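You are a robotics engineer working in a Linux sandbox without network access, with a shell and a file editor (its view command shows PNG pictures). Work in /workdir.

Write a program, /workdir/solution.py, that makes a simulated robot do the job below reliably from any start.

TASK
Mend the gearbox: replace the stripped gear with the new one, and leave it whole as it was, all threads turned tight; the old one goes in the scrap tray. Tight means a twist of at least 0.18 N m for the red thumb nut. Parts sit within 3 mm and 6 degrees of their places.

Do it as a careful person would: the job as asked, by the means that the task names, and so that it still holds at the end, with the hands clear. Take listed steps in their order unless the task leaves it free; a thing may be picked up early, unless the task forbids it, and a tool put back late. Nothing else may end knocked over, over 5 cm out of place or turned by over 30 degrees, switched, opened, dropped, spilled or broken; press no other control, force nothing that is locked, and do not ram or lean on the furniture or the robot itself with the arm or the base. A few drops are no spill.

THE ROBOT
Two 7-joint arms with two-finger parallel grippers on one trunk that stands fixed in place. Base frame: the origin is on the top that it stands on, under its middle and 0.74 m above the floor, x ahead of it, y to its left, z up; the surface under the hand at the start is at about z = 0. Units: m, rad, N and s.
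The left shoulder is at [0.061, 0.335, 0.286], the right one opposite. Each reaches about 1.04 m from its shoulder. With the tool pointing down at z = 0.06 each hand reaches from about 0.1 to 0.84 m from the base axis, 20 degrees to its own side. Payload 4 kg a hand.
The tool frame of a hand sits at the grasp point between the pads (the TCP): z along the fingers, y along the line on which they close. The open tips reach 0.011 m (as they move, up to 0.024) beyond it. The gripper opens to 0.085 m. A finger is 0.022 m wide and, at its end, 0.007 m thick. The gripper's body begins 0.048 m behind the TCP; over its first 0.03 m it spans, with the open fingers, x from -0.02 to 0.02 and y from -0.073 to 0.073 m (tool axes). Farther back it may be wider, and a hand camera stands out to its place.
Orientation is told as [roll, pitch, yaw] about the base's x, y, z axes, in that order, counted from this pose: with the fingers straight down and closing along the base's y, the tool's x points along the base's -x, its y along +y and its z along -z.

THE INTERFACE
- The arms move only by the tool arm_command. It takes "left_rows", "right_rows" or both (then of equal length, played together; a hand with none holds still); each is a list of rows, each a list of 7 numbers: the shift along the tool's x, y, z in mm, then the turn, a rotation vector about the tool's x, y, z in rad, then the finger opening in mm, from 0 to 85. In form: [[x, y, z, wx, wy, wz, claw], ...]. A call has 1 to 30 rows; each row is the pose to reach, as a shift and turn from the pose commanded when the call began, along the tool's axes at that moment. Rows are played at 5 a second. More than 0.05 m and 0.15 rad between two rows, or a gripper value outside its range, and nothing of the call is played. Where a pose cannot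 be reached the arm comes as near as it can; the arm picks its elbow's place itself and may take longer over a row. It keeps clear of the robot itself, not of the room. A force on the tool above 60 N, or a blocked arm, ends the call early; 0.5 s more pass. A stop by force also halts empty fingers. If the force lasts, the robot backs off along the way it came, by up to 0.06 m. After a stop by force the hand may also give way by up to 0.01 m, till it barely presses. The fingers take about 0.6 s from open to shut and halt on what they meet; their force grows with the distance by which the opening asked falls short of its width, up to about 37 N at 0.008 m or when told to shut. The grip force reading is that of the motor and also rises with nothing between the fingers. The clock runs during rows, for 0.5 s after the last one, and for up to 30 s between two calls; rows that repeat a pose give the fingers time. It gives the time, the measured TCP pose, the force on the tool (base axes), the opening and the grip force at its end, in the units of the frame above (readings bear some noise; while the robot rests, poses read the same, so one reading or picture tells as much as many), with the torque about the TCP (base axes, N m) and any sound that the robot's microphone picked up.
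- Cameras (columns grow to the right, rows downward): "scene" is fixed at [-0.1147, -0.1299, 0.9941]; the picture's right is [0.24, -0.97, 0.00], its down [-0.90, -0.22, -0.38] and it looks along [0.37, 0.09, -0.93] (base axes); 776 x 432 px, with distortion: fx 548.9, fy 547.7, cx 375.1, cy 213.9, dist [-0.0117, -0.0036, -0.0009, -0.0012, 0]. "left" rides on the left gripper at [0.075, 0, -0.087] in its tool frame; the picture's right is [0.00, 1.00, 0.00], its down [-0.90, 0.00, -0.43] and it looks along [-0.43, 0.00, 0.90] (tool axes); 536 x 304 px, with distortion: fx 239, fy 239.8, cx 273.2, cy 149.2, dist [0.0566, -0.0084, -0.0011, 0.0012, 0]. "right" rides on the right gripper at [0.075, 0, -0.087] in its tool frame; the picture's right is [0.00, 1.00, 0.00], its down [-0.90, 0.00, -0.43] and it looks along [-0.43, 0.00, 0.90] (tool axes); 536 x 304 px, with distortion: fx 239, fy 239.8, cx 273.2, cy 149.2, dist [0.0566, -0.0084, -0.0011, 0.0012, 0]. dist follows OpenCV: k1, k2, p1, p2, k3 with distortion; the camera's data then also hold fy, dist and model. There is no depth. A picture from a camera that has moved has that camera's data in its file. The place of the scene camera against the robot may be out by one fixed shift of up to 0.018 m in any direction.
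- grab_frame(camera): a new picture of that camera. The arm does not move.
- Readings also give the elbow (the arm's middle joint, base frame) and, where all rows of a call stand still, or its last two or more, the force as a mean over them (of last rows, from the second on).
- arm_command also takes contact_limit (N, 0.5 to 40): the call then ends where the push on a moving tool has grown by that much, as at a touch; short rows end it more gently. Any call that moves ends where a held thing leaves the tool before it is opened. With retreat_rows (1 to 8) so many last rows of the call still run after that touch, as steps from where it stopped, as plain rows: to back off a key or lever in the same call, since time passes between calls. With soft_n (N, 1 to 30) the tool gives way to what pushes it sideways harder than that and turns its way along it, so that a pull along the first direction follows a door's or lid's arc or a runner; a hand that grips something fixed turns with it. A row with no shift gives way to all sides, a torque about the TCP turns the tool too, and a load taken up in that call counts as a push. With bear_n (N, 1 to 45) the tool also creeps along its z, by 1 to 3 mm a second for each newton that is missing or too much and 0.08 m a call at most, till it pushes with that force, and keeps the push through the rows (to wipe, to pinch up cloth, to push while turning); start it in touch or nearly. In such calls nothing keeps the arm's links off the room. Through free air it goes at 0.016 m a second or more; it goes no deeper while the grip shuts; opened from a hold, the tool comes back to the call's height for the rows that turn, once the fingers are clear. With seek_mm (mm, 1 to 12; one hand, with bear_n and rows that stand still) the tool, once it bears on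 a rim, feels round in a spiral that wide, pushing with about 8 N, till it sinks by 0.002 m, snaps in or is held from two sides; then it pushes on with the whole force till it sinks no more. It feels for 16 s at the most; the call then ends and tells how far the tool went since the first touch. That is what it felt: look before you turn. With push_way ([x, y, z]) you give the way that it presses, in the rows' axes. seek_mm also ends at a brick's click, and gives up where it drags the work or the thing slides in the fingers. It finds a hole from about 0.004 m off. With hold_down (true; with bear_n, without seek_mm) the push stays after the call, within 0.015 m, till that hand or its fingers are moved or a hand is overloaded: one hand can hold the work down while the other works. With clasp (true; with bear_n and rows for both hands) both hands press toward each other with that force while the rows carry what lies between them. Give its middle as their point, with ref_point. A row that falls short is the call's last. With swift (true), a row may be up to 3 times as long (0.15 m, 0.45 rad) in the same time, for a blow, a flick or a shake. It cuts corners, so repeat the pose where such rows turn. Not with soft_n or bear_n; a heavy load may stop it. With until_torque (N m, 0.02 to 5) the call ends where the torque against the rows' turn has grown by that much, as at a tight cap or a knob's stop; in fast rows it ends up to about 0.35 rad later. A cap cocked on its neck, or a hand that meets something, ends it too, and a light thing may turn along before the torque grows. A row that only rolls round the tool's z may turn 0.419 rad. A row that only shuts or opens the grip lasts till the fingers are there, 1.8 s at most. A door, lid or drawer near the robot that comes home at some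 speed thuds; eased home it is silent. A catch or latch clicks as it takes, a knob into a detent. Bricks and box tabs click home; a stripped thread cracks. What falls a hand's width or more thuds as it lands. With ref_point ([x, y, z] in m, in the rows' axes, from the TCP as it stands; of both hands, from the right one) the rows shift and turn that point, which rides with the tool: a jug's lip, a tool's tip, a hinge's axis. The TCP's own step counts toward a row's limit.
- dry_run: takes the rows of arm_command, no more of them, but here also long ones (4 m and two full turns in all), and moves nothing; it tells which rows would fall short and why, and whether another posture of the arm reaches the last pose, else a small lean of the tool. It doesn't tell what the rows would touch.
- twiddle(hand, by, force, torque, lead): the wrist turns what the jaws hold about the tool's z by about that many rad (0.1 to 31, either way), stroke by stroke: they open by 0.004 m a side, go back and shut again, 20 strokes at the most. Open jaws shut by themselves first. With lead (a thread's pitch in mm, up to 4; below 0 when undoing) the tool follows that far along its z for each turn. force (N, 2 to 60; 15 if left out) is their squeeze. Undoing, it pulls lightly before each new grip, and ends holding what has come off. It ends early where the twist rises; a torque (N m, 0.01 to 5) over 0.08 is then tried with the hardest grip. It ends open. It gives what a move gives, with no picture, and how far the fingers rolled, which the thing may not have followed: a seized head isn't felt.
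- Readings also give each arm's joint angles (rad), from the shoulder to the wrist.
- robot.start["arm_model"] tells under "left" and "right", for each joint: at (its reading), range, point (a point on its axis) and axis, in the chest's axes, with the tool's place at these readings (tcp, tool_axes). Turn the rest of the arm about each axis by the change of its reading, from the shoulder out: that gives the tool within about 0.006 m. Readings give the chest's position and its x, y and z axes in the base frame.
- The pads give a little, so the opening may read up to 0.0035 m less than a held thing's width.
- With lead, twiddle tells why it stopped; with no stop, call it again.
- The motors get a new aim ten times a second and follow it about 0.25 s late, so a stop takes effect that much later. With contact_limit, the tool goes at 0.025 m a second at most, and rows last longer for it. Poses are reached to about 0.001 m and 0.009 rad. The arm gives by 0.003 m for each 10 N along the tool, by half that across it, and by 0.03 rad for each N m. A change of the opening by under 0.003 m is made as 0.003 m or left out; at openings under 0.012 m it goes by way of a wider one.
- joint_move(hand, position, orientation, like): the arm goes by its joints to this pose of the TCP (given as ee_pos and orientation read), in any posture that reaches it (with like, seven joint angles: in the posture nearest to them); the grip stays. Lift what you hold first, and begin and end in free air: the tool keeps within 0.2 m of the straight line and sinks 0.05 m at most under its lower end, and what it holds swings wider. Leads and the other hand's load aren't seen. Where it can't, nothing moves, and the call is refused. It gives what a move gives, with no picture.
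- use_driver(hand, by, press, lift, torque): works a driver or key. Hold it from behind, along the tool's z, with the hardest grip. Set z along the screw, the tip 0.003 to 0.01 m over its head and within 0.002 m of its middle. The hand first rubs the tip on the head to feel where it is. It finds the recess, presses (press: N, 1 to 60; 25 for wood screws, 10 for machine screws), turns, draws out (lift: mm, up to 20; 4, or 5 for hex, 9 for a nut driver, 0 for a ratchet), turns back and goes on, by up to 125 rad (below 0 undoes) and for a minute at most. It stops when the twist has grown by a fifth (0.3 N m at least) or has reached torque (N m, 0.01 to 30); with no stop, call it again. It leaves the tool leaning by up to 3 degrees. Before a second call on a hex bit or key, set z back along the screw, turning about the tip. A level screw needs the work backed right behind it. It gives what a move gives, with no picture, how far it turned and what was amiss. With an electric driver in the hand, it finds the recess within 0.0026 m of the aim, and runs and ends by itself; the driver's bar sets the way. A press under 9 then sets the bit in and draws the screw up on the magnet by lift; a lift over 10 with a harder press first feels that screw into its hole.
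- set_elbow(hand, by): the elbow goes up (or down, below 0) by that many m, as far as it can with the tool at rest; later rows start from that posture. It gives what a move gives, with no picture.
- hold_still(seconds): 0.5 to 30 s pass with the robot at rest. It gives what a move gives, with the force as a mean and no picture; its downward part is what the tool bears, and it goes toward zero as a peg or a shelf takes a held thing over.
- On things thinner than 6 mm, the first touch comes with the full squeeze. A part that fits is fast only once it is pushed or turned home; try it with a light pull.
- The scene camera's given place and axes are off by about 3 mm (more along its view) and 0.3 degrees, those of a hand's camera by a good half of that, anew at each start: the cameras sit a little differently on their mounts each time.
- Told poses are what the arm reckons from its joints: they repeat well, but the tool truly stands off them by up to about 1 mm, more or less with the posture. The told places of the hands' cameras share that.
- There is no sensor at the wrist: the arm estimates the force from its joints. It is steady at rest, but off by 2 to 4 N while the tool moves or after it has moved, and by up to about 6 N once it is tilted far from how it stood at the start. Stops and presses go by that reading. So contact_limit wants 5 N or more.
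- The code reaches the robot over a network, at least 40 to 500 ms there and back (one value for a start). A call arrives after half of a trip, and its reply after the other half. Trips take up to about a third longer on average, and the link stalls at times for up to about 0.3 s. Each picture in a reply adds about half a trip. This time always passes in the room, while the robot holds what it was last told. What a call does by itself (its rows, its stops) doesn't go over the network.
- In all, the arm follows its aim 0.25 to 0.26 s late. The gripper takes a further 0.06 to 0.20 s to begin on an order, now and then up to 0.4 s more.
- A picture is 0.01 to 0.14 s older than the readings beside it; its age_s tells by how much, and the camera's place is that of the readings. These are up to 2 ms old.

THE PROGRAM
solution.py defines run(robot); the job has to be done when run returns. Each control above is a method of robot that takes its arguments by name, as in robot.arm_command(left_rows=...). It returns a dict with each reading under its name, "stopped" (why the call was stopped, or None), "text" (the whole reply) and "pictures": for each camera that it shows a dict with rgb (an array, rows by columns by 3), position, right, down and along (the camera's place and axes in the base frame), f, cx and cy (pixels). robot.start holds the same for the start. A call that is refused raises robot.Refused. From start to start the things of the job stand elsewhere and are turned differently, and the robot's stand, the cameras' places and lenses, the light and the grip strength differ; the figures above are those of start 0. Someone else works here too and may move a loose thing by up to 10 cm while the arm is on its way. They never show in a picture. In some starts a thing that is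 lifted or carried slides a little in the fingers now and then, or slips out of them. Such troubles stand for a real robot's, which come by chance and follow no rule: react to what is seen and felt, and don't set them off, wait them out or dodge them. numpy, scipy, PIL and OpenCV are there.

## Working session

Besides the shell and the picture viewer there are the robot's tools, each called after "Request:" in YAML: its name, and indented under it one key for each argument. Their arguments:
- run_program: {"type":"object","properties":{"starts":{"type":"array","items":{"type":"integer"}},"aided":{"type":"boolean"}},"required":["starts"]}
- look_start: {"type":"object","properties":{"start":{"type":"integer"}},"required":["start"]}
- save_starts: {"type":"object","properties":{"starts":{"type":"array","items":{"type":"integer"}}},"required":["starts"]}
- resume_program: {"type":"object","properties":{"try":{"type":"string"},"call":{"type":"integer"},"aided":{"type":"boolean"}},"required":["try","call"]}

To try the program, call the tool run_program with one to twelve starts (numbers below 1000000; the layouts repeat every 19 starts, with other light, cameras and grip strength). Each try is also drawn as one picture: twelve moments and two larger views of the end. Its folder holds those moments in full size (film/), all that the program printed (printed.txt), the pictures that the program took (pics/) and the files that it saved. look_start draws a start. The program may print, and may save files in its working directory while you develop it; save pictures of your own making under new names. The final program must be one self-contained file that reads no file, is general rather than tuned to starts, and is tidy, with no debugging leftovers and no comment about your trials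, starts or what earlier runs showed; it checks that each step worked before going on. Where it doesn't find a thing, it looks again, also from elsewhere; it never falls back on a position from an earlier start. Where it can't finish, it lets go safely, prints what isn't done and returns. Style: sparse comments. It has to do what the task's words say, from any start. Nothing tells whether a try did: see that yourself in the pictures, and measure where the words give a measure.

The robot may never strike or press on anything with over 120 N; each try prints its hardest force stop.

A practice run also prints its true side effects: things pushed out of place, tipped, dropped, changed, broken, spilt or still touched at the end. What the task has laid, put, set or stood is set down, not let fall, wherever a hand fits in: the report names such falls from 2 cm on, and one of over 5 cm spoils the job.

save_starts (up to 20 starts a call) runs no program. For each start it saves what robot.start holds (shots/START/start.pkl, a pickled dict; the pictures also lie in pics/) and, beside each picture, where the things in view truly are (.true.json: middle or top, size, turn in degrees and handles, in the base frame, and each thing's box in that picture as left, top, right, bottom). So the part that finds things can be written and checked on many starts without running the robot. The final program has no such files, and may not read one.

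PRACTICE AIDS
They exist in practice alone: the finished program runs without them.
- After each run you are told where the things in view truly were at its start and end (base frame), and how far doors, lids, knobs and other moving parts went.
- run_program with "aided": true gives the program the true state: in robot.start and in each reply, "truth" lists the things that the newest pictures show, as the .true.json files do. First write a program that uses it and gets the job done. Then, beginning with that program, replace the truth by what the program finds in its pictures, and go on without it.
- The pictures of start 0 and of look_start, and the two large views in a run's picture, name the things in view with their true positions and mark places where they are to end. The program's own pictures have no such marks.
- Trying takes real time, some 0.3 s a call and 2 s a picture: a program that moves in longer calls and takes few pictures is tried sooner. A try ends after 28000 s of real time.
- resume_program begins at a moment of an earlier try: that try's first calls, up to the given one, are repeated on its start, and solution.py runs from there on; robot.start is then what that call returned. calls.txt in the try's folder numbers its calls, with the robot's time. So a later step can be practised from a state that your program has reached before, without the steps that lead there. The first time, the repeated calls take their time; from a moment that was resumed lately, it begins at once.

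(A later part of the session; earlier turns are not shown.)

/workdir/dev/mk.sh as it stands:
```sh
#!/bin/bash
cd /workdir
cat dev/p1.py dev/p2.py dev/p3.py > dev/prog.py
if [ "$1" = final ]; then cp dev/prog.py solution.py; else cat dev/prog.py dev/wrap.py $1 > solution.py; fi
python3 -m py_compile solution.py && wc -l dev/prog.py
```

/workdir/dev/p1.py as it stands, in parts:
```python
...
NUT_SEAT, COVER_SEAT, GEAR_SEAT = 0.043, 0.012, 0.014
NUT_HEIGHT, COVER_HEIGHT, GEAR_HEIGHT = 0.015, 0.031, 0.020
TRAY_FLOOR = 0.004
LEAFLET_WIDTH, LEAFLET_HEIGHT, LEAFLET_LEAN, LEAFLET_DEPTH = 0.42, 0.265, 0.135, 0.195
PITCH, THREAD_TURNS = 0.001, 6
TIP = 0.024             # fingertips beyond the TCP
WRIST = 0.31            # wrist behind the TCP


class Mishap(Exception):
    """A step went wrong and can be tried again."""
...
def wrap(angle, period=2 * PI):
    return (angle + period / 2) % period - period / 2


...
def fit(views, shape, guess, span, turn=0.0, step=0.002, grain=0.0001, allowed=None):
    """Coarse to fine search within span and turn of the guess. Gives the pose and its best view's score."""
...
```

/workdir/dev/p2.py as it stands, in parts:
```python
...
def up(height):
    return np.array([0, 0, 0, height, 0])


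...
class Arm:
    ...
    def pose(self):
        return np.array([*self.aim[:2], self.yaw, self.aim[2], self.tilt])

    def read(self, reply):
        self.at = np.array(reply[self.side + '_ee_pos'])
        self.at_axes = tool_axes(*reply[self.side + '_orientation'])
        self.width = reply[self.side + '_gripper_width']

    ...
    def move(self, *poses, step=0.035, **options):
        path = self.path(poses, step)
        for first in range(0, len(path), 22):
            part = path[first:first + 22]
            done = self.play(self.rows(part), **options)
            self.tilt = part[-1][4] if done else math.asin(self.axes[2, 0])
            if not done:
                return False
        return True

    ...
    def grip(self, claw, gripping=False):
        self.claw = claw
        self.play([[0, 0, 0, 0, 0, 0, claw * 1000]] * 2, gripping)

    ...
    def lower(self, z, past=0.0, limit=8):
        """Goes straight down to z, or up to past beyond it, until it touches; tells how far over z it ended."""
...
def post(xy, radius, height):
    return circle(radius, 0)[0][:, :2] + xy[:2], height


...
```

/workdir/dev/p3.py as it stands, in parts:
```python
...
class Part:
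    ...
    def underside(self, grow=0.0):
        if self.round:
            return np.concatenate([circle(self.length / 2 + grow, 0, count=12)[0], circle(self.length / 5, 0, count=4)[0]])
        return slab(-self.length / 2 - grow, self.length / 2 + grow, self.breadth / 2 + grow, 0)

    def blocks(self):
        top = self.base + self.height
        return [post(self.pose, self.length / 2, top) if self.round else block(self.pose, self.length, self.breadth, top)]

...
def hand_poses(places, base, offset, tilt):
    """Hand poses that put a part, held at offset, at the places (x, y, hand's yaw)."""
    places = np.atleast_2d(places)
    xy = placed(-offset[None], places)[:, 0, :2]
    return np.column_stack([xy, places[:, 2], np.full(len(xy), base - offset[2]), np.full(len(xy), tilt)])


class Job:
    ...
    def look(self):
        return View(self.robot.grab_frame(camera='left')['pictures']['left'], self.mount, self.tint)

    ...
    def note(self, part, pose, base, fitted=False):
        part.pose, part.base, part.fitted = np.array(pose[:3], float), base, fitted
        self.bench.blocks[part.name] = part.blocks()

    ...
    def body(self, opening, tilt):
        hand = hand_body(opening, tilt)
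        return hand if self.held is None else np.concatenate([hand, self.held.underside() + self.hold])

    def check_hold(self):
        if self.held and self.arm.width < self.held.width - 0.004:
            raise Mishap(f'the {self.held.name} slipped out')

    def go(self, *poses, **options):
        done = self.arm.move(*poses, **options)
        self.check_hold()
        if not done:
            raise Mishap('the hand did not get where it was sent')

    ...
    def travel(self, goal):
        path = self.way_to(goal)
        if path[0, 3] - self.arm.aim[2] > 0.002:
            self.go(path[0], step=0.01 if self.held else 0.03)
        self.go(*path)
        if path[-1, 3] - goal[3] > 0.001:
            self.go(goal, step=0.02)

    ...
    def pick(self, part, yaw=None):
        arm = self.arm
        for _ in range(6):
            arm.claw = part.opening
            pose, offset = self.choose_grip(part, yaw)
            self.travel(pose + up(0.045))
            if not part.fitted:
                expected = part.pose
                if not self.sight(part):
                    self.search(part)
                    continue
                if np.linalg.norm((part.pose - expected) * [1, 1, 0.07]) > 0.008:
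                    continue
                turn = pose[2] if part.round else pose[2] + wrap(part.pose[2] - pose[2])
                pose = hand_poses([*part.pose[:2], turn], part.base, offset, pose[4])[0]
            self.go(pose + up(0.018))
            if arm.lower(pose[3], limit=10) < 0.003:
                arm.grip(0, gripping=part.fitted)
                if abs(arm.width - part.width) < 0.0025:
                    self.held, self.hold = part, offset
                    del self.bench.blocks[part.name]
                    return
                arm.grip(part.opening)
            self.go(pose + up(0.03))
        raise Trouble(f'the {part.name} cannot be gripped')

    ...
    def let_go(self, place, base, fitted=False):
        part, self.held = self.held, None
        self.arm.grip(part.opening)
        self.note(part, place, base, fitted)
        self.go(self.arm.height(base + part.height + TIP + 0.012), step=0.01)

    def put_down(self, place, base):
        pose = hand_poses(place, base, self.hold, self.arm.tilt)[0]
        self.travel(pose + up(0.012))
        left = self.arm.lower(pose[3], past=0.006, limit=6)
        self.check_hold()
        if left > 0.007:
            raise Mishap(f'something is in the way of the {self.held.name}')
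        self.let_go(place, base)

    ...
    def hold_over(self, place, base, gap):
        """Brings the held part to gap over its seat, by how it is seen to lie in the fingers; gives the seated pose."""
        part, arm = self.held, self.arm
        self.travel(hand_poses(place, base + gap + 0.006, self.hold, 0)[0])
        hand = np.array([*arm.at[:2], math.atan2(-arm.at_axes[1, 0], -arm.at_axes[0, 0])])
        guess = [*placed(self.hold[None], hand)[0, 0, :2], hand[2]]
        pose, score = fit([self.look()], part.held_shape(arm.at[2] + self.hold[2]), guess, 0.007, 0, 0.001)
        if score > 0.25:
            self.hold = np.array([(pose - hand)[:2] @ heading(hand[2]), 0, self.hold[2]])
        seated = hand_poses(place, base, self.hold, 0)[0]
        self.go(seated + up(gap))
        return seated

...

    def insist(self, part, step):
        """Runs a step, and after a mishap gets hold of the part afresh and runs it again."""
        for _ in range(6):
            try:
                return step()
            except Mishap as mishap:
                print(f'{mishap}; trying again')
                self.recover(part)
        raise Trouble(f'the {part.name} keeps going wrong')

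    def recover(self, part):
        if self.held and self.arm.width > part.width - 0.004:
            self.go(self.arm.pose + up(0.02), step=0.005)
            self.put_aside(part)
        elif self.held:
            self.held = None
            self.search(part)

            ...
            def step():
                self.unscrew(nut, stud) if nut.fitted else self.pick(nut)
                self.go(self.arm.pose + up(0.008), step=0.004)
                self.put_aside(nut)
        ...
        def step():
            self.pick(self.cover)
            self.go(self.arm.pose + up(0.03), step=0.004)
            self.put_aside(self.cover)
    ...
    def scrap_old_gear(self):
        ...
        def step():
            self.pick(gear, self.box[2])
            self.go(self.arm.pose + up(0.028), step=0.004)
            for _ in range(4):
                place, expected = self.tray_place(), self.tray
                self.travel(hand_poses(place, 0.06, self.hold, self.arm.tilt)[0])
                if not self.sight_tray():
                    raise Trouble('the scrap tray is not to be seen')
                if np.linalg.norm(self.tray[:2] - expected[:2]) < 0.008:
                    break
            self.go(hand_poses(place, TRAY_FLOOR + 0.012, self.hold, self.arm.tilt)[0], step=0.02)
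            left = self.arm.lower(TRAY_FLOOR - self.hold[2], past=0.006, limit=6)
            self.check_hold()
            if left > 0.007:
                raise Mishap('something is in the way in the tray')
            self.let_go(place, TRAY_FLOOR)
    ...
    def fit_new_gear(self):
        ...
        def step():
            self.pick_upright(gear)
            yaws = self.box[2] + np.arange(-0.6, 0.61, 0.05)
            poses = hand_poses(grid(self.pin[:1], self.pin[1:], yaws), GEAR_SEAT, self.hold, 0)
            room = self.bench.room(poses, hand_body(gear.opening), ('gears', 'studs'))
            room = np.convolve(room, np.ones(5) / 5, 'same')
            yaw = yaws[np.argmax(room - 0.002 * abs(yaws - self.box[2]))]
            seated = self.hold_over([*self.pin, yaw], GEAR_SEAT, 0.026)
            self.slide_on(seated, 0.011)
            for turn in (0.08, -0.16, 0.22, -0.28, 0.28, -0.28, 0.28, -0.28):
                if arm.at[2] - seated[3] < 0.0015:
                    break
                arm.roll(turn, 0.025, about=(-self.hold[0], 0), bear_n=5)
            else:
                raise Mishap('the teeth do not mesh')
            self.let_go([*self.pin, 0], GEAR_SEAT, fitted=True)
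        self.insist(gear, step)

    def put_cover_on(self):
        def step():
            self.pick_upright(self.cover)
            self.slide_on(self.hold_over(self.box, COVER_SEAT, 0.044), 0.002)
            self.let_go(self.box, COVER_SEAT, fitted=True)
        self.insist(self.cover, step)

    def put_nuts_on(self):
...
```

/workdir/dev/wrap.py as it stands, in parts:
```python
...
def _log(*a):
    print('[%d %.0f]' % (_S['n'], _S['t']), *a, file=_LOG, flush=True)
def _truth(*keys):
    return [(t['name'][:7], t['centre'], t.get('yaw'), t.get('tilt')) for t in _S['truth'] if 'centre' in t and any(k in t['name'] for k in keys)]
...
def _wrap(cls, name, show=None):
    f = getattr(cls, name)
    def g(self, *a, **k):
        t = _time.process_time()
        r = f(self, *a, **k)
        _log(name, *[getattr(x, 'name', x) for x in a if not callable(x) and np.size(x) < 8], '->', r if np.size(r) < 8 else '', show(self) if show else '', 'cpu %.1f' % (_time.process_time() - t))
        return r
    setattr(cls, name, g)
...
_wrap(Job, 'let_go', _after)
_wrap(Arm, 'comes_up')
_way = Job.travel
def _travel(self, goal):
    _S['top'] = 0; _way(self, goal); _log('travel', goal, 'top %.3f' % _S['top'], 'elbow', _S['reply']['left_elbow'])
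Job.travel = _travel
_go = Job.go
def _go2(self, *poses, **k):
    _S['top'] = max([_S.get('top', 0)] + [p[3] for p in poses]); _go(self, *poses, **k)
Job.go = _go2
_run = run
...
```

```bash
cd /workdir && python3 - <<'E'
p='dev/p2.py'; s=open(p).read()
s=s.replace("self.tilt = part[-1][4] if done else math.asin(self.axes[2, 0])","self.tilt = part[-1][4] if done else round(math.asin(self.axes[2, 0]) / 0.065) * 0.065")
open(p,'w').write(s)
p='dev/p3.py'; s=open(p).read()
def rep(a,b):
    global s
    assert s.count(a)==1,(s.count(a),a)
    s=s.replace(a,b)
rep('''        return hand if self.held is None else np.concatenate([hand, self.held.underside() + self.hold])''',
'''        return hand if self.held is None else np.concatenate([hand, self.held.underside() + self.hold - [0, 0, SAG]])''')
rep('''        self.travel(pose + up(0.012))
        left = self.arm.lower(pose[3], past=0.006, limit=6)
        self.check_hold()
        if left > 0.007:
            raise Mishap(f'something is in the way of the {self.held.name}')
''','''        self.travel(pose + up(0.016))
        left = self.arm.lower(pose[3], past=0.006, limit=6)
        self.check_hold()
        if left > 0.012:
            self.bench.blocks.setdefault('unknown', []).append(post(place, 0.03, base + left))
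            raise Mishap(f'something is in the way of the {self.held.name}')
''')
rep('''        pose, score = fit([self.look()], part.held_shape(arm.at[2] + self.hold[2]), guess, 0.007, 0, 0.001)
        if score > 0.25:
''','''        pose, score = fit([self.look()], part.held_shape(arm.at[2] + self.hold[2]), guess, 0.009, 0, 0.001)
        if score > 0.25:
            if np.linalg.norm(pose[:2] - guess[:2]) > 0.0025:
                raise Mishap(f'the {part.name} has slid in the fingers')
''')
rep('''        for _ in range(6):
            try:
                return step()
            except Mishap as mishap:
                print(f'{mishap}; trying again')
                self.recover(part)
''','''        for attempt in range(12):
            try:
                if attempt:
                    self.recover(part)
                return step()
            except Mishap as mishap:
                print(f'{mishap}; trying again')
''')
rep('''    def insist(self''','''    def check_seat(self, part, top):
        """Feels with the shut fingers that the fitted part stands no higher than it should."""
        self.arm.grip(0)
        self.go(np.array([*part.pose[:2], self.arm.yaw, self.arm.aim[2], 0]))
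        proud = self.arm.lower(top + TIP, past=0.004, limit=6)
        self.arm.move(self.arm.pose + up(0.015), step=0.008)
        if proud > 0.0018:
            self.note(part, part.pose, part.base + proud, fitted=True)
            raise Mishap(f'the {part.name} stands proud')

    def insist(self''')
rep('''            self.let_go([*self.pin, 0], GEAR_SEAT, fitted=True)
''','''            self.let_go([*self.pin, 0], GEAR_SEAT, fitted=True)
            self.check_seat(gear, PIN_TOP)
''')
rep('''            self.let_go(self.box, COVER_SEAT, fitted=True)
''','''            self.let_go(self.box, COVER_SEAT, fitted=True)
            self.check_seat(self.cover, COVER_SEAT + COVER_HEIGHT)
''')
rep('''            self.go(hand_poses(place, TRAY_FLOOR + 0.012, self.hold, self.arm.tilt)[0], step=0.02)
            left = self.arm.lower(TRAY_FLOOR - self.hold[2], past=0.006, limit=6)
            self.check_hold()
            if left > 0.007:''','''            self.go(hand_poses(place, TRAY_FLOOR + 0.016, self.hold, self.arm.tilt)[0], step=0.02)
            left = self.arm.lower(TRAY_FLOOR - self.hold[2], past=0.006, limit=6)
            self.check_hold()
            if left > 0.012:''')
open(p,'w').write(s)
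p='dev/p1.py'; s=open(p).read()
rep("TRAY_FLOOR = 0.004\n","PIN_TOP, TRAY_FLOOR = 0.0365, 0.004\n")
rep("WRIST = 0.31            # wrist behind the TCP\n","WRIST = 0.31            # wrist behind the TCP\nSAG = 0.006             # allowance for a part sliding down in the fingers\n")
open(p,'w').write(s)
p='dev/wrap.py'; s=open(p).read()
rep("_wrap(Arm, 'comes_up')","""_wrap(Arm, 'comes_up')
_wrap(Arm, 'lower')
_rec = Job.recover
def _rec2(self, part):
    if 'truth' in self.robot.start:
        d = self.robot.grab_frame(camera='scene'); a = _truth('nut', 'new', 'cover', 'stripped'); self.look()
        _log('RECOVER', part.name, 'w', self.arm.width, self.arm.at, 'scene', a, 'hand', [t for t in _truth('nut', 'new', 'cover', 'stripped') if t not in a])
    _rec(self, part)
Job.recover = _rec2""")
open(p,'w').write(s)
E
dev/mk.sh; for d in runs/020_*; do echo $d; grep "until_torque" $d/log.txt | awk '{printf "%s%s ", $8, (/stopped/?"S":"")} END{print ""}'; grep -A1 "fit red z 0.07" $d/log.txt | grep -o "('red thu', [^)]*)" | tr '\n' ' '; echo; done
```

```text
1069 dev/prog.py
runs/020_start1
0.0751] 0.0744] 0.0745] 0.0742] 0.0741] 0.0731] 0.0727] 0.0727] 0.0722] 0.0717] 0.0711] 0.0704]S 0.0712]S 0.0711]S 0.0741] 0.0742] 0.0743] 0.0738] 0.0737] 0.0733] 0.073] 0.0729] 0.0728] 0.072] 0.0711] 0.0707] 0.0713]S 0.071]S 0.0703]S 
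('red thu', [-0.4, 0.6], 0.071, -46.0, 1) ('red thu', [-0.4, 0.2], 0.071, -50.0, 1) 
runs/020_start14
0.0743] 0.0744] 0.0744] 0.0742] 0.0737] 0.0735] 0.0735] 0.0728] 0.0723] 0.0719] 0.0713] 0.0706] 0.0708]S 0.07]S 0.0706]S 0.0755] 0.0754] 0.0753] 0.0745] 0.0742] 0.0736] 0.0731] 0.073] 0.0721] 0.0719] 0.0711] 0.0708] 0.0712]S 0.0709]S 0.0705]S 
('red thu', [-1.5, 0.0], 0.072, -45.0, 0) ('red thu', [-0.3, 0.1], 0.071, -51.0, 0) 
runs/020_start3
0.0752] 0.0757] 0.0748] 0.0749] 0.0742] 0.0735] 0.0732] 0.0726] 0.0718] 0.0715] 0.0711] 0.0711] 0.0708]S 0.0708]S 0.0707]S 0.0753] 0.0759] 0.0752] 0.0741] 0.074] 0.0737] 0.0732] 0.0727] 0.072] 0.0715] 0.071] 0.0709] 0.0708]S 0.0708]S 0.0704]S 
('red thu', [-0.7, 0.9], 0.071, -44.0, 0) ('red thu', [-0.2, 0.7], 0.071, -53.0, 0) 
runs/020_start5
0.0742] 0.0749] 0.0751] 0.0746] 0.074] 0.0735] 0.0727] 0.0723] 0.0721] 0.0715] 0.0715] 0.0705] 0.0708]S 0.0708]S 0.0708]S 0.076] 0.0759] 0.0756] 0.0744] 0.0738] 0.0737] 0.0727] 0.0729] 0.0718] 0.0718] 0.0715] 0.0709] 0.071]S 0.071]S 0.0702]S 
('red thu', [1.0, -0.2], 0.07, -44.0, 0) ('red thu', [0.5, 0.4], 0.07, -54.0, 0) 
runs/020_start7
0.0746] 0.0744] 0.0743] 0.0745] 0.0738] 0.0732] 0.0732] 0.0723] 0.072] 0.0711] 0.0712] 0.0712]S 0.071]S 0.0682] 0.071]S 0.0708]S 0.0711]S 0.0748] 0.0748] 0.0746] 0.0744] 0.074] 0.0735] 0.0729] 0.0731] 0.0724] 0.0718] 0.0709] 0.0711] 0.071]S 0.0703]S 0.0706]S 0.0699] 0.071]S 0.0708]S 0.071]S 
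('red thu', [0.2, 0.0], 0.071, -51.0, 0) ('red thu', [-0.0, -0.3], 0.07, -53.0, 0) 
runs/020_start8
0.0754] 0.075] 0.0749] 0.0744] 0.0741] 0.0738] 0.0732] 0.0719] 0.0719] 0.0714] 0.0713] 0.0713]S 0.0706]S 0.0706]S 0.0759] 0.0751] 0.0748] 0.0743] 0.073] 0.0734] 0.0727] 0.0724] 0.0719] 0.0719] 0.0714] 0.0712] 0.0709]S 0.0708]S 0.0709]S 
('red thu', [-0.8, -0.0], 0.07, -42.0, 0) ('red thu', [-0.4, -0.2], 0.07, -28.0, 0) 
```

Request:
run_program:
  starts: [2,4,6,9,10,11,12,13,15,16,17,18]
  aided: true

```text
start 2: the program ran to its end; ended at 951 s after 419 calls; force stops 0; side effects: none; picture: runs/021_start2/film.png
truly, at the start (base frame, m): steel pinion middle [0.19, -0.057, 0.024], turned -77.0 degrees; drive gear middle [0.19, -0.122, 0.024], turned -84.0 degrees; new gear middle [0.258, -0.114, 0.01], turned -82.0 degrees; gearbox cover middle [0.19, -0.095, 0.028], turned -90.0 degrees; red thumb nut middle [0.19, -0.027, 0.05], turned -90.0 degrees; red thumb nut middle [0.19, -0.163, 0.05], turned -90.0 degrees; stripped gear middle [0.19, -0.084, 0.024], turned -90.0 degrees; scrap tray top [0.205, -0.268, 0.004], turned -3.0 degrees; leaflet middle [0.425, -0.182, 0.133], turned -100.0 degrees; leaflet middle [0.524, -0.705, 0.133], turned -90.0 degrees; red card box left lid wing middle [0.292, -0.608, 0.002], turned to 0.0 degrees (shut 90.0, open 0.0); gear pack middle [0.207, -0.49, 0.01], turned 7.0 degrees; red card box lid flap middle [0.362, -0.705, 0.002], turned to 0.0 degrees (shut 90.0, open 0.0); red card box left back ear middle [0.212, -0.598, 0.002], turned to 0.0 degrees (shut 90.0, open 0.0); red card box lid middle [0.29, -0.705, 0.002], turned to -0.0 degrees (shut 90.0, open 0.0); red card box back wall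 middle [0.213, -0.705, 0.002], turned to -0.0 degrees (shut 90.0, open 0.0)
truly, at the end (base frame, m): steel pinion middle [0.19, -0.057, 0.024], turned -77.0 degrees; drive gear middle [0.19, -0.122, 0.024], turned -84.0 degrees; new gear middle [0.19, -0.085, 0.024], turned -108.0 degrees; gearbox cover middle [0.19, -0.096, 0.027], turned -90.0 degrees; red thumb nut middle [0.19, -0.027, 0.05], turned -59.0 degrees; red thumb nut middle [0.19, -0.163, 0.05], turned -70.0 degrees; stripped gear middle [0.206, -0.272, 0.014], turned -76.0 degrees; scrap tray top [0.205, -0.268, 0.004], turned -3.0 degrees; red card box back wall middle [0.213, -0.705, 0.002], turned to -0.0 degrees (shut 90.0, open 0.0); leaflet middle [0.425, -0.182, 0.133], turned -100.0 degrees; red card box lid middle [0.29, -0.705, 0.002], turned to -0.0 degrees (shut 90.0, open 0.0); red card box middle [0.13, -0.705, 0.002], turned -90.0 degrees; red card box left back ear middle [0.212, -0.598, 0.002], turned to 0.0 degrees (shut 90.0, open 0.0); red card box right back ear middle [0.212, -0.812, 0.002], turned to 0.0 degrees (shut 90.0, open 0.0); red card box left lid wing middle [0.292, -0.608, 0.002], turned to 0.0 degrees (shut 90.0, open 0.0); red card box right lid wing middle [0.292, -0.802, 0.002], turned to 0.0 degrees (shut 90.0, open 0.0)
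truly, parts that move: red card box left lid wing turns from 90 (shut) to 0 (open) degrees: 0 at the start, 0 to 0 on the way, 0 at the end; red card box lid flap turns from 90 (shut) to 0 (open) degrees: 0 at the start, 0 to 0 on the way, 0 at the end; red card box left back ear turns from 90 (shut) to 0 (open) degrees: 0 at the start, 0 to 0 on the way, 0 at the end; red card box lid turns from 90 (shut) to 0 (open) degrees: -0 at the start, -0 to -0 on the way, -0 at the end; red card box back wall turns from 90 (shut) to 0 (open) degrees: -0 at the start, -0 to -0 on the way, -0 at the end; red card box right back ear turns from 90 (shut) to 0 (open) degrees: 0 at the start, 0 to 0 on the way, 0 at the end; red card box right lid wing turns from 90 (shut) to 0 (open) degrees: 0 at the start, 0 to 0 on the way, 0 at the end; red card box left side turns from 90 (shut) to 0 (open) degrees: 0 at the start, 0 to 0 on the way, 0 at the end
The gearbox is mended.
elbow y max 0.3409 cpu 22

start 4: the program ran to its end; ended at 1074 s after 456 calls; force stops 0; side effects: none; picture: runs/021_start4/film.png
truly, at the start (base frame, m): steel pinion middle [0.19, -0.007, 0.024], turned -77.0 degrees; drive gear middle [0.19, -0.072, 0.024], turned -84.0 degrees; gearbox cover middle [0.19, -0.045, 0.028], turned -90.0 degrees; red thumb nut middle [0.19, 0.023, 0.05], turned -90.0 degrees; red thumb nut middle [0.19, -0.113, 0.05], turned -90.0 degrees; stripped gear middle [0.19, -0.034, 0.024], turned -90.0 degrees; leaflet middle [0.458, -0.167, 0.133], turned -101.0 degrees; scrap tray middle [0.222, -0.233, 0.011], turned -173.0 degrees; gear pack middle [0.207, -0.44, 0.01], turned 7.0 degrees; leaflet middle [0.524, -0.655, 0.133], turned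 -90.0 degrees; red card box left lid wing middle [0.292, -0.558, 0.002], turned to 0.0 degrees (shut 90.0, open 0.0)
truly, at the end (base frame, m): steel pinion middle [0.19, -0.007, 0.024], turned -77.0 degrees; drive gear middle [0.19, -0.072, 0.024], turned -84.0 degrees; new gear middle [0.19, -0.034, 0.024], turned 25.0 degrees; gearbox cover middle [0.19, -0.045, 0.027], turned -90.0 degrees; red thumb nut middle [0.19, 0.023, 0.05], turned -59.0 degrees; red thumb nut middle [0.19, -0.113, 0.05], turned -82.0 degrees; stripped gear middle [0.224, -0.233, 0.014], turned -63.0 degrees; scrap tray top [0.222, -0.233, 0.004], turned -173.0 degrees; red card box back wall middle [0.213, -0.655, 0.002], turned to -0.0 degrees (shut 90.0, open 0.0); red card box right back ear middle [0.212, -0.762, 0.002], turned to 0.0 degrees (shut 90.0, open 0.0); red card box lid middle [0.29, -0.655, 0.002], turned to -0.0 degrees (shut 90.0, open 0.0); red card box right lid wing middle [0.292, -0.752, 0.002], turned to 0.0 degrees (shut 90.0, open 0.0); leaflet middle [0.458, -0.167, 0.133], turned -101.0 degrees; red card box middle [0.131, -0.655, 0.002], turned -90.0 degrees; red card box right side middle [0.131, -0.762, 0.002], turned to 0.0 degrees (shut 90.0, open 0.0); red card box lid flap middle [0.362, -0.655, 0.002], turned to 0.0 degrees (shut 90.0, open 0.0)
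truly, parts that move: red card box left lid wing turns from 90 (shut) to 0 (open) degrees: 0 at the start, 0 to 0 on the way, 0 at the end; red card box back wall turns from 90 (shut) to 0 (open) degrees: -0 at the start, -0 to -0 on the way, -0 at the end; red card box lid turns from 90 (shut) to 0 (open) degrees: -0 at the start, -0 to -0 on the way, -0 at the end; red card box lid flap turns from 90 (shut) to 0 (open) degrees: 0 at the start, 0 to 0 on the way, 0 at the end; red card box left back ear turns from 90 (shut) to 0 (open) degrees: 0 at the start, 0 to 0 on the way, 0 at the end; red card box left side turns from 90 (shut) to 0 (open) degrees: 0 at the start, 0 to 0 on the way, 0 at the end; red card box front wall turns from 90 (shut) to 0 (open) degrees: -0 at the start, -0 to -0 on the way, -0 at the end; red card box wall top turns from 90 (shut) to 0 (open) degrees: -0 at the start, -0 to -0 on the way, -0 at the end
the cover has slid in the fingers; trying again
The gearbox is mended.
elbow y max 0.346 cpu 46

start 6: the program ran to its end; ended at 1084 s after 520 calls; force stops 0; side effects: none; picture: runs/021_start6/film.png
truly, at the start (base frame, m): steel pinion middle [0.19, -0.057, 0.024], turned -77.0 degrees; drive gear middle [0.19, -0.122, 0.024], turned -84.0 degrees; new gear middle [0.218, 0.131, 0.01], turned 72.0 degrees; gearbox cover middle [0.19, -0.095, 0.028], turned -90.0 degrees; red thumb nut middle [0.19, -0.027, 0.05], turned -90.0 degrees; red thumb nut middle [0.19, -0.163, 0.05], turned -90.0 degrees; stripped gear middle [0.19, -0.084, 0.024], turned -90.0 degrees; scrap tray top [0.246, -0.284, 0.004], turned -100.0 degrees; leaflet middle [0.455, -0.131, 0.133], turned -87.0 degrees; scrap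 tray middle [0.246, -0.284, 0.011], turned -100.0 degrees; leaflet middle [0.524, -0.705, 0.133], turned -90.0 degrees; red card box left lid wing middle [0.292, -0.608, 0.002], turned to 0.0 degrees (shut 90.0, open 0.0)
truly, at the end (base frame, m): steel pinion middle [0.19, -0.057, 0.024], turned -77.0 degrees; drive gear middle [0.19, -0.122, 0.024], turned -84.0 degrees; new gear middle [0.19, -0.084, 0.024], turned 25.0 degrees; gearbox cover middle [0.19, -0.096, 0.027], turned -90.0 degrees; red thumb nut middle [0.19, -0.027, 0.05], turned -61.0 degrees; red thumb nut middle [0.19, -0.163, 0.05], turned -68.0 degrees; stripped gear middle [0.247, -0.284, 0.014], turned -68.0 degrees; scrap tray top [0.246, -0.284, 0.004], turned -100.0 degrees; leaflet middle [0.455, -0.131, 0.133], turned -87.0 degrees; red card box back wall middle [0.213, -0.705, 0.002], turned to -0.0 degrees (shut 90.0, open 0.0); red card box lid middle [0.29, -0.705, 0.002], turned to -0.0 degrees (shut 90.0, open 0.0); red card box middle [0.131, -0.705, 0.002], turned -90.0 degrees; red card box left back ear middle [0.212, -0.598, 0.002], turned to 0.0 degrees (shut 90.0, open 0.0); red card box right back ear middle [0.212, -0.812, 0.002], turned to 0.0 degrees (shut 90.0, open 0.0); red card box left lid wing middle [0.292, -0.608, 0.002], turned to 0.0 degrees (shut 90.0, open 0.0); red card box right lid wing middle [0.292, -0.802, 0.002], turned to 0.0 degrees (shut 90.0, open 0.0)
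truly, parts that move: red card box left lid wing turns from 90 (shut) to 0 (open) degrees: 0 at the start, 0 to 0 on the way, 0 at the end; red card box back wall turns from 90 (shut) to 0 (open) degrees: -0 at the start, -0 to -0 on the way, -0 at the end; red card box lid turns from 90 (shut) to 0 (open) degrees: -0 at the start, -0 to -0 on the way, -0 at the end; red card box left back ear turns from 90 (shut) to 0 (open) degrees: 0 at the start, 0 to 0 on the way, 0 at the end; red card box right back ear turns from 90 (shut) to 0 (open) degrees: 0 at the start, 0 to 0 on the way, 0 at the end; red card box right lid wing turns from 90 (shut) to 0 (open) degrees: 0 at the start, 0 to 0 on the way, 0 at the end; red card box left side turns from 90 (shut) to 0 (open) degrees: 0 at the start, 0 to 0 on the way, 0 at the end; red card box left front ear turns from 90 (shut) to 0 (open) degrees: -0 at the start, -0 to -0 on the way, -0 at the end
the cover does not go on; trying again
something is in the way of the cover; trying again
something is in the way of the cover; trying again
something is in the way of the cover; trying again
something is in the way of the cover; trying again
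the cover slipped out; trying again
the cover has slid in the fingers; trying again
The gearbox is mended.
elbow y max 0.3499 cpu 48

start 9: the program ran to its end; ended at 808 s after 425 calls; force stops 0; side effects: none; picture: runs/021_start9/film.png
truly, at the start (base frame, m): steel pinion middle [0.14, -0.007, 0.024], turned -77.0 degrees; drive gear middle [0.14, -0.072, 0.024], turned -84.0 degrees; new gear middle [0.138, 0.17, 0.01], turned -93.0 degrees; gearbox cover middle [0.14, -0.045, 0.028], turned -90.0 degrees; red thumb nut middle [0.14, 0.023, 0.05], turned -90.0 degrees; red thumb nut middle [0.14, -0.113, 0.05], turned -90.0 degrees; stripped gear middle [0.14, -0.034, 0.024], turned -90.0 degrees; scrap tray top [0.059, -0.199, 0.004], turned -92.0 degrees; leaflet middle [0.358, -0.006, 0.133], turned -82.0 degrees
truly, at the end (base frame, m): steel pinion middle [0.14, -0.007, 0.024], turned -77.0 degrees; drive gear middle [0.14, -0.072, 0.024], turned -83.0 degrees; new gear middle [0.14, -0.034, 0.024], turned -27.0 degrees; gearbox cover middle [0.14, -0.045, 0.027], turned -90.0 degrees; red thumb nut middle [0.14, 0.023, 0.05], turned -54.0 degrees; red thumb nut middle [0.14, -0.113, 0.05], turned -2.0 degrees; stripped gear middle [0.06, -0.191, 0.014], turned 171.0 degrees; scrap tray top [0.059, -0.199, 0.004], turned -92.0 degrees; leaflet middle [0.358, -0.006, 0.133], turned -82.0 degrees; red card box lid middle [0.24, -0.655, 0.002], turned to -0.0 degrees (shut 90.0, open 0.0); red card box right lid wing middle [0.242, -0.752, 0.002], turned to 0.0 degrees (shut 90.0, open 0.0); leaflet middle [0.474, -0.655, 0.133], turned -90.0 degrees; red card box back wall middle [0.163, -0.655, 0.002], turned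 to -0.0 degrees (shut 90.0, open 0.0); red card box right back ear middle [0.162, -0.762, 0.002], turned to 0.0 degrees (shut 90.0, open 0.0); red card box lid flap middle [0.312, -0.655, 0.002], turned to 0.0 degrees (shut 90.0, open 0.0); red card box left lid wing middle [0.242, -0.558, 0.002], turned to 0.0 degrees (shut 90.0, open 0.0)
truly, parts that move: red card box lid turns from 90 (shut) to 0 (open) degrees: -0 at the start, -0 to -0 on the way, -0 at the end; red card box right lid wing turns from 90 (shut) to 0 (open) degrees: 0 at the start, 0 to 0 on the way, 0 at the end; red card box back wall turns from 90 (shut) to 0 (open) degrees: -0 at the start, -0 to -0 on the way, -0 at the end; red card box right back ear turns from 90 (shut) to 0 (open) degrees: 0 at the start, 0 to 0 on the way, 0 at the end; red card box lid flap turns from 90 (shut) to 0 (open) degrees: 0 at the start, 0 to 0 on the way, 0 at the end; red card box left lid wing turns from 90 (shut) to 0 (open) degrees: 0 at the start, 0 to 0 on the way, 0 at the end; red card box left back ear turns from 90 (shut) to 0 (open) degrees: 0 at the start, 0 to 0 on the way, 0 at the end; red card box left side turns from 90 (shut) to 0 (open) degrees: 0 at the start, 0 to 0 on the way, 0 at the end
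The gearbox is mended.
elbow y max 0.341 cpu 23

start 10: the program ran to its end; ended at 815 s after 429 calls; force stops 0; side effects: none; picture: runs/021_start10/film.png
truly, at the start (base frame, m): steel pinion middle [0.19, -0.057, 0.024], turned -77.0 degrees; drive gear middle [0.19, -0.122, 0.024], turned -84.0 degrees; new gear middle [0.165, 0.142, 0.01], turned 144.0 degrees; gearbox cover middle [0.19, -0.095, 0.028], turned -90.0 degrees; red thumb nut middle [0.19, -0.027, 0.05], turned -90.0 degrees; red thumb nut middle [0.19, -0.163, 0.05], turned -90.0 degrees; stripped gear middle [0.19, -0.084, 0.024], turned -90.0 degrees; leaflet middle [0.386, -0.194, 0.133], turned -98.0 degrees; scrap tray middle [0.178, -0.291, 0.011], turned -96.0 degrees; gear pack middle [0.207, -0.49, 0.01], turned 7.0 degrees; red card box left lid wing middle [0.292, -0.608, 0.002], turned to 0.0 degrees (shut 90.0, open 0.0); leaflet middle [0.524, -0.705, 0.133], turned -90.0 degrees; motor pack middle [0.112, -0.49, 0.012], turned -6.0 degrees
truly, at the end (base frame, m): steel pinion middle [0.19, -0.057, 0.024], turned -89.0 degrees; drive gear middle [0.19, -0.122, 0.024], turned -90.0 degrees; new gear middle [0.19, -0.084, 0.024], turned 117.0 degrees; gearbox cover middle [0.19, -0.096, 0.027], turned -91.0 degrees; red thumb nut middle [0.19, -0.027, 0.05], turned -56.0 degrees; red thumb nut middle [0.19, -0.163, 0.05], turned -77.0 degrees; stripped gear middle [0.179, -0.292, 0.014], turned -27.0 degrees; scrap tray top [0.178, -0.291, 0.004], turned -96.0 degrees; leaflet middle [0.386, -0.194, 0.133], turned -98.0 degrees; red card box back wall middle [0.213, -0.705, 0.002], turned to -0.0 degrees (shut 90.0, open 0.0); red card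 box lid middle [0.29, -0.705, 0.002], turned to -0.0 degrees (shut 90.0, open 0.0); red card box middle [0.131, -0.705, 0.002], turned -90.0 degrees; red card box left back ear middle [0.212, -0.598, 0.002], turned to 0.0 degrees (shut 90.0, open 0.0); red card box right back ear middle [0.212, -0.812, 0.002], turned to 0.0 degrees (shut 90.0, open 0.0); red card box left lid wing middle [0.292, -0.608, 0.002], turned to 0.0 degrees (shut 90.0, open 0.0); red card box right lid wing middle [0.292, -0.802, 0.002], turned to 0.0 degrees (shut 90.0, open 0.0)
truly, parts that move: red card box left lid wing turns from 90 (shut) to 0 (open) degrees: 0 at the start, 0 to 0 on the way, 0 at the end; red card box lid turns from 90 (shut) to 0 (open) degrees: -0 at the start, -0 to -0 on the way, -0 at the end; red card box lid flap turns from 90 (shut) to 0 (open) degrees: 0 at the start, 0 to 0 on the way, 0 at the end; red card box back wall turns from 90 (shut) to 0 (open) degrees: -0 at the start, -0 to -0 on the way, -0 at the end; red card box left back ear turns from 90 (shut) to 0 (open) degrees: 0 at the start, 0 to 0 on the way, 0 at the end; red card box right back ear turns from 90 (shut) to 0 (open) degrees: 0 at the start, 0 to 0 on the way, 0 at the end; red card box right lid wing turns from 90 (shut) to 0 (open) degrees: 0 at the start, 0 to 0 on the way, 0 at the end
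The gearbox is mended.
elbow y max 0.342 cpu 24

start 11: the program crashed; ended at 524 s after 279 calls; force stops 0; side effects: gearbox cover is still touched; picture: runs/021_start11/film.png
truly, at the start (base frame, m): steel pinion middle [0.14, -0.007, 0.024], turned -77.0 degrees; drive gear middle [0.14, -0.072, 0.024], turned -84.0 degrees; new gear middle [0.261, 0.122, 0.01], turned 145.0 degrees; gearbox cover middle [0.14, -0.045, 0.028], turned -90.0 degrees; red thumb nut middle [0.14, 0.023, 0.05], turned -90.0 degrees; red thumb nut middle [0.14, -0.113, 0.05], turned -90.0 degrees; stripped gear middle [0.14, -0.034, 0.024], turned -90.0 degrees; scrap tray top [-0.001, -0.197, 0.004], turned -79.0 degrees; leaflet middle [0.303, -0.158, 0.133], turned -91.0 degrees; leaflet middle [0.474, -0.655, 0.133], turned -90.0 degrees; gear pack middle [0.157, -0.44, 0.01], turned 7.0 degrees; red card box left lid wing middle [0.242, -0.558, 0.002], turned to 0.0 degrees (shut 90.0, open 0.0); red card box lid flap middle [0.312, -0.655, 0.002], turned to 0.0 degrees (shut 90.0, open 0.0); red card box left back ear middle [0.162, -0.548, 0.002], turned to 0.0 degrees (shut 90.0, open 0.0)
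truly, at the end (base frame, m): steel pinion middle [0.14, -0.007, 0.024], turned -65.0 degrees; drive gear middle [0.14, -0.072, 0.024], turned -91.0 degrees; new gear middle [0.14, -0.035, 0.024], turned 20.0 degrees; gearbox cover middle [0.414, 0.245, 0.035], turned -75.0 degrees; red thumb nut middle [0.13, -0.174, 0.008], turned -103.0 degrees; red thumb nut middle [0.189, 0.097, 0.008], turned -101.0 degrees; stripped gear middle [0.006, -0.199, 0.014], turned -152.0 degrees; scrap tray top [-0.001, -0.197, 0.004], turned -79.0 degrees; red card box lid middle [0.24, -0.655, 0.002], turned to -0.0 degrees (shut 90.0, open 0.0); red card box right lid wing middle [0.242, -0.752, 0.002], turned to 0.0 degrees (shut 90.0, open 0.0); leaflet middle [0.474, -0.655, 0.133], turned -90.0 degrees; red card box back wall middle [0.163, -0.655, 0.002], turned to -0.0 degrees (shut 90.0, open 0.0); red card box right back ear middle [0.162, -0.762, 0.002], turned to 0.0 degrees (shut 90.0, open 0.0); red card box lid flap middle [0.312, -0.655, 0.002], turned to 0.0 degrees (shut 90.0, open 0.0); leaflet middle [0.303, -0.158, 0.133], turned -91.0 degrees; red card box left lid wing middle [0.242, -0.558, 0.002], turned to 0.0 degrees (shut 90.0, open 0.0)
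truly, parts that move: red card box left lid wing turns from 90 (shut) to 0 (open) degrees: 0 at the start, 0 to 0 on the way, 0 at the end; red card box lid flap turns from 90 (shut) to 0 (open) degrees: 0 at the start, 0 to 0 on the way, 0 at the end; red card box left back ear turns from 90 (shut) to 0 (open) degrees: 0 at the start, 0 to 0 on the way, 0 at the end; red card box lid turns from 90 (shut) to 0 (open) degrees: -0 at the start, -0 to -0 on the way, -0 at the end; red card box right lid wing turns from 90 (shut) to 0 (open) degrees: 0 at the start, 0 to 0 on the way, 0 at the end; red card box back wall turns from 90 (shut) to 0 (open) degrees: -0 at the start, -0 to -0 on the way, -0 at the end; red card box right back ear turns from 90 (shut) to 0 (open) degrees: 0 at the start, 0 to 0 on the way, 0 at the end; red card box left side turns from 90 (shut) to 0 (open) degrees: 0 at the start, 0 to 0 on the way, 0 at the end
the cover does not go on; trying again
something is in the way of the cover; trying again
something is in the way of the cover; trying again
something is in the way of the cover; trying again
something is in the way of the cover; trying again
Traceback (most recent call last):
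  File "solution.py", line 1142, in run
    _run(_Robot(robot))
    ~~~~^^^^^^^^^^^^^^^
  File "solution.py", line 1064, in run
    steps[0][1]()
    ~~~~~~~~~~~^^
  File "solution.py", line 1037, in put_cover_on
    self.insist(self.cover, step)
    ~~~~~~~~~~~^^^^^^^^^^^^^^^^^^
  File "solution.py", line 863, in insist
    self.recover(part)
    ~~~~~~~~~~~~^^^^^^
  File "solution.py", line 1130, in _rec2
    _rec(self, part)
    ~~~~^^^^^^^^^^^^
  File "solution.py", line 1104, in g
    r = f(self, *a, **k)
  File "solution.py", line 872, in recover
    self.put_aside(part)
    ~~~~~~~~~~~~~~^^^^^^
  File "solution.py", line 821, in put_aside
    self.put_down(self.free_place(part, self.hold, self.arm.tilt) if place is None else place, 0.0)
                  ~~~~~~~~~~~~~~~^^^^^^^^^^^^^^^^^^^^^^^^^^^^^^^^
  File "solution.py", line 1104, in g
    r = f(self, *a, **k)
  File "solution.py", line 801, in free_place
    + 0.3 * ~self.bare(part.underside(0.005), places))
             ~~~~~~~~~^^^^^^^^^^^^^^^^^^^^^^^^^^^^^^^
  File "solution.py", line 785, in bare
    seen = np.nan_to_num([view.sample('table', placed(points, places)) for view in self.views]).max(axis=0)
                          ~~~~~~~~~~~^^^^^^^^^^^^^^^^^^^^^^^^^^^^^^^^^
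  File "solution.py", line 88, in sample
    return cv2.remap(getattr(self, feature), *self.project(points), cv2.INTER_LINEAR,
           ~~~~~~~~~^^^^^^^^^^^^^^^^^^^^^^^^^^^^^^^^^^^^^^^^^^^^^^^^^^^^^^^^^^^^^^^^^
cv2.error: OpenCV(4.12.0) /io/opencv/modules/imgproc/src/imgwarp.cpp:1703: error: (-215:Assertion failed) !_map1.empty() in function 'remap'

start 12: the program ran to its end; ended at 943 s after 496 calls; force stops 0; side effects: none; picture: runs/021_start12/film.png
truly, at the start (base frame, m): steel pinion middle [0.14, -0.007, 0.024], turned -77.0 degrees; drive gear middle [0.14, -0.072, 0.024], turned -84.0 degrees; gearbox cover middle [0.14, -0.045, 0.028], turned -90.0 degrees; red thumb nut middle [0.14, 0.023, 0.05], turned -90.0 degrees; red thumb nut middle [0.14, -0.113, 0.05], turned -90.0 degrees; stripped gear middle [0.14, -0.034, 0.024], turned -90.0 degrees; scrap tray top [-0.003, -0.153, 0.004], turned -128.0 degrees; leaflet middle [0.304, -0.137, 0.133], turned -88.0 degrees
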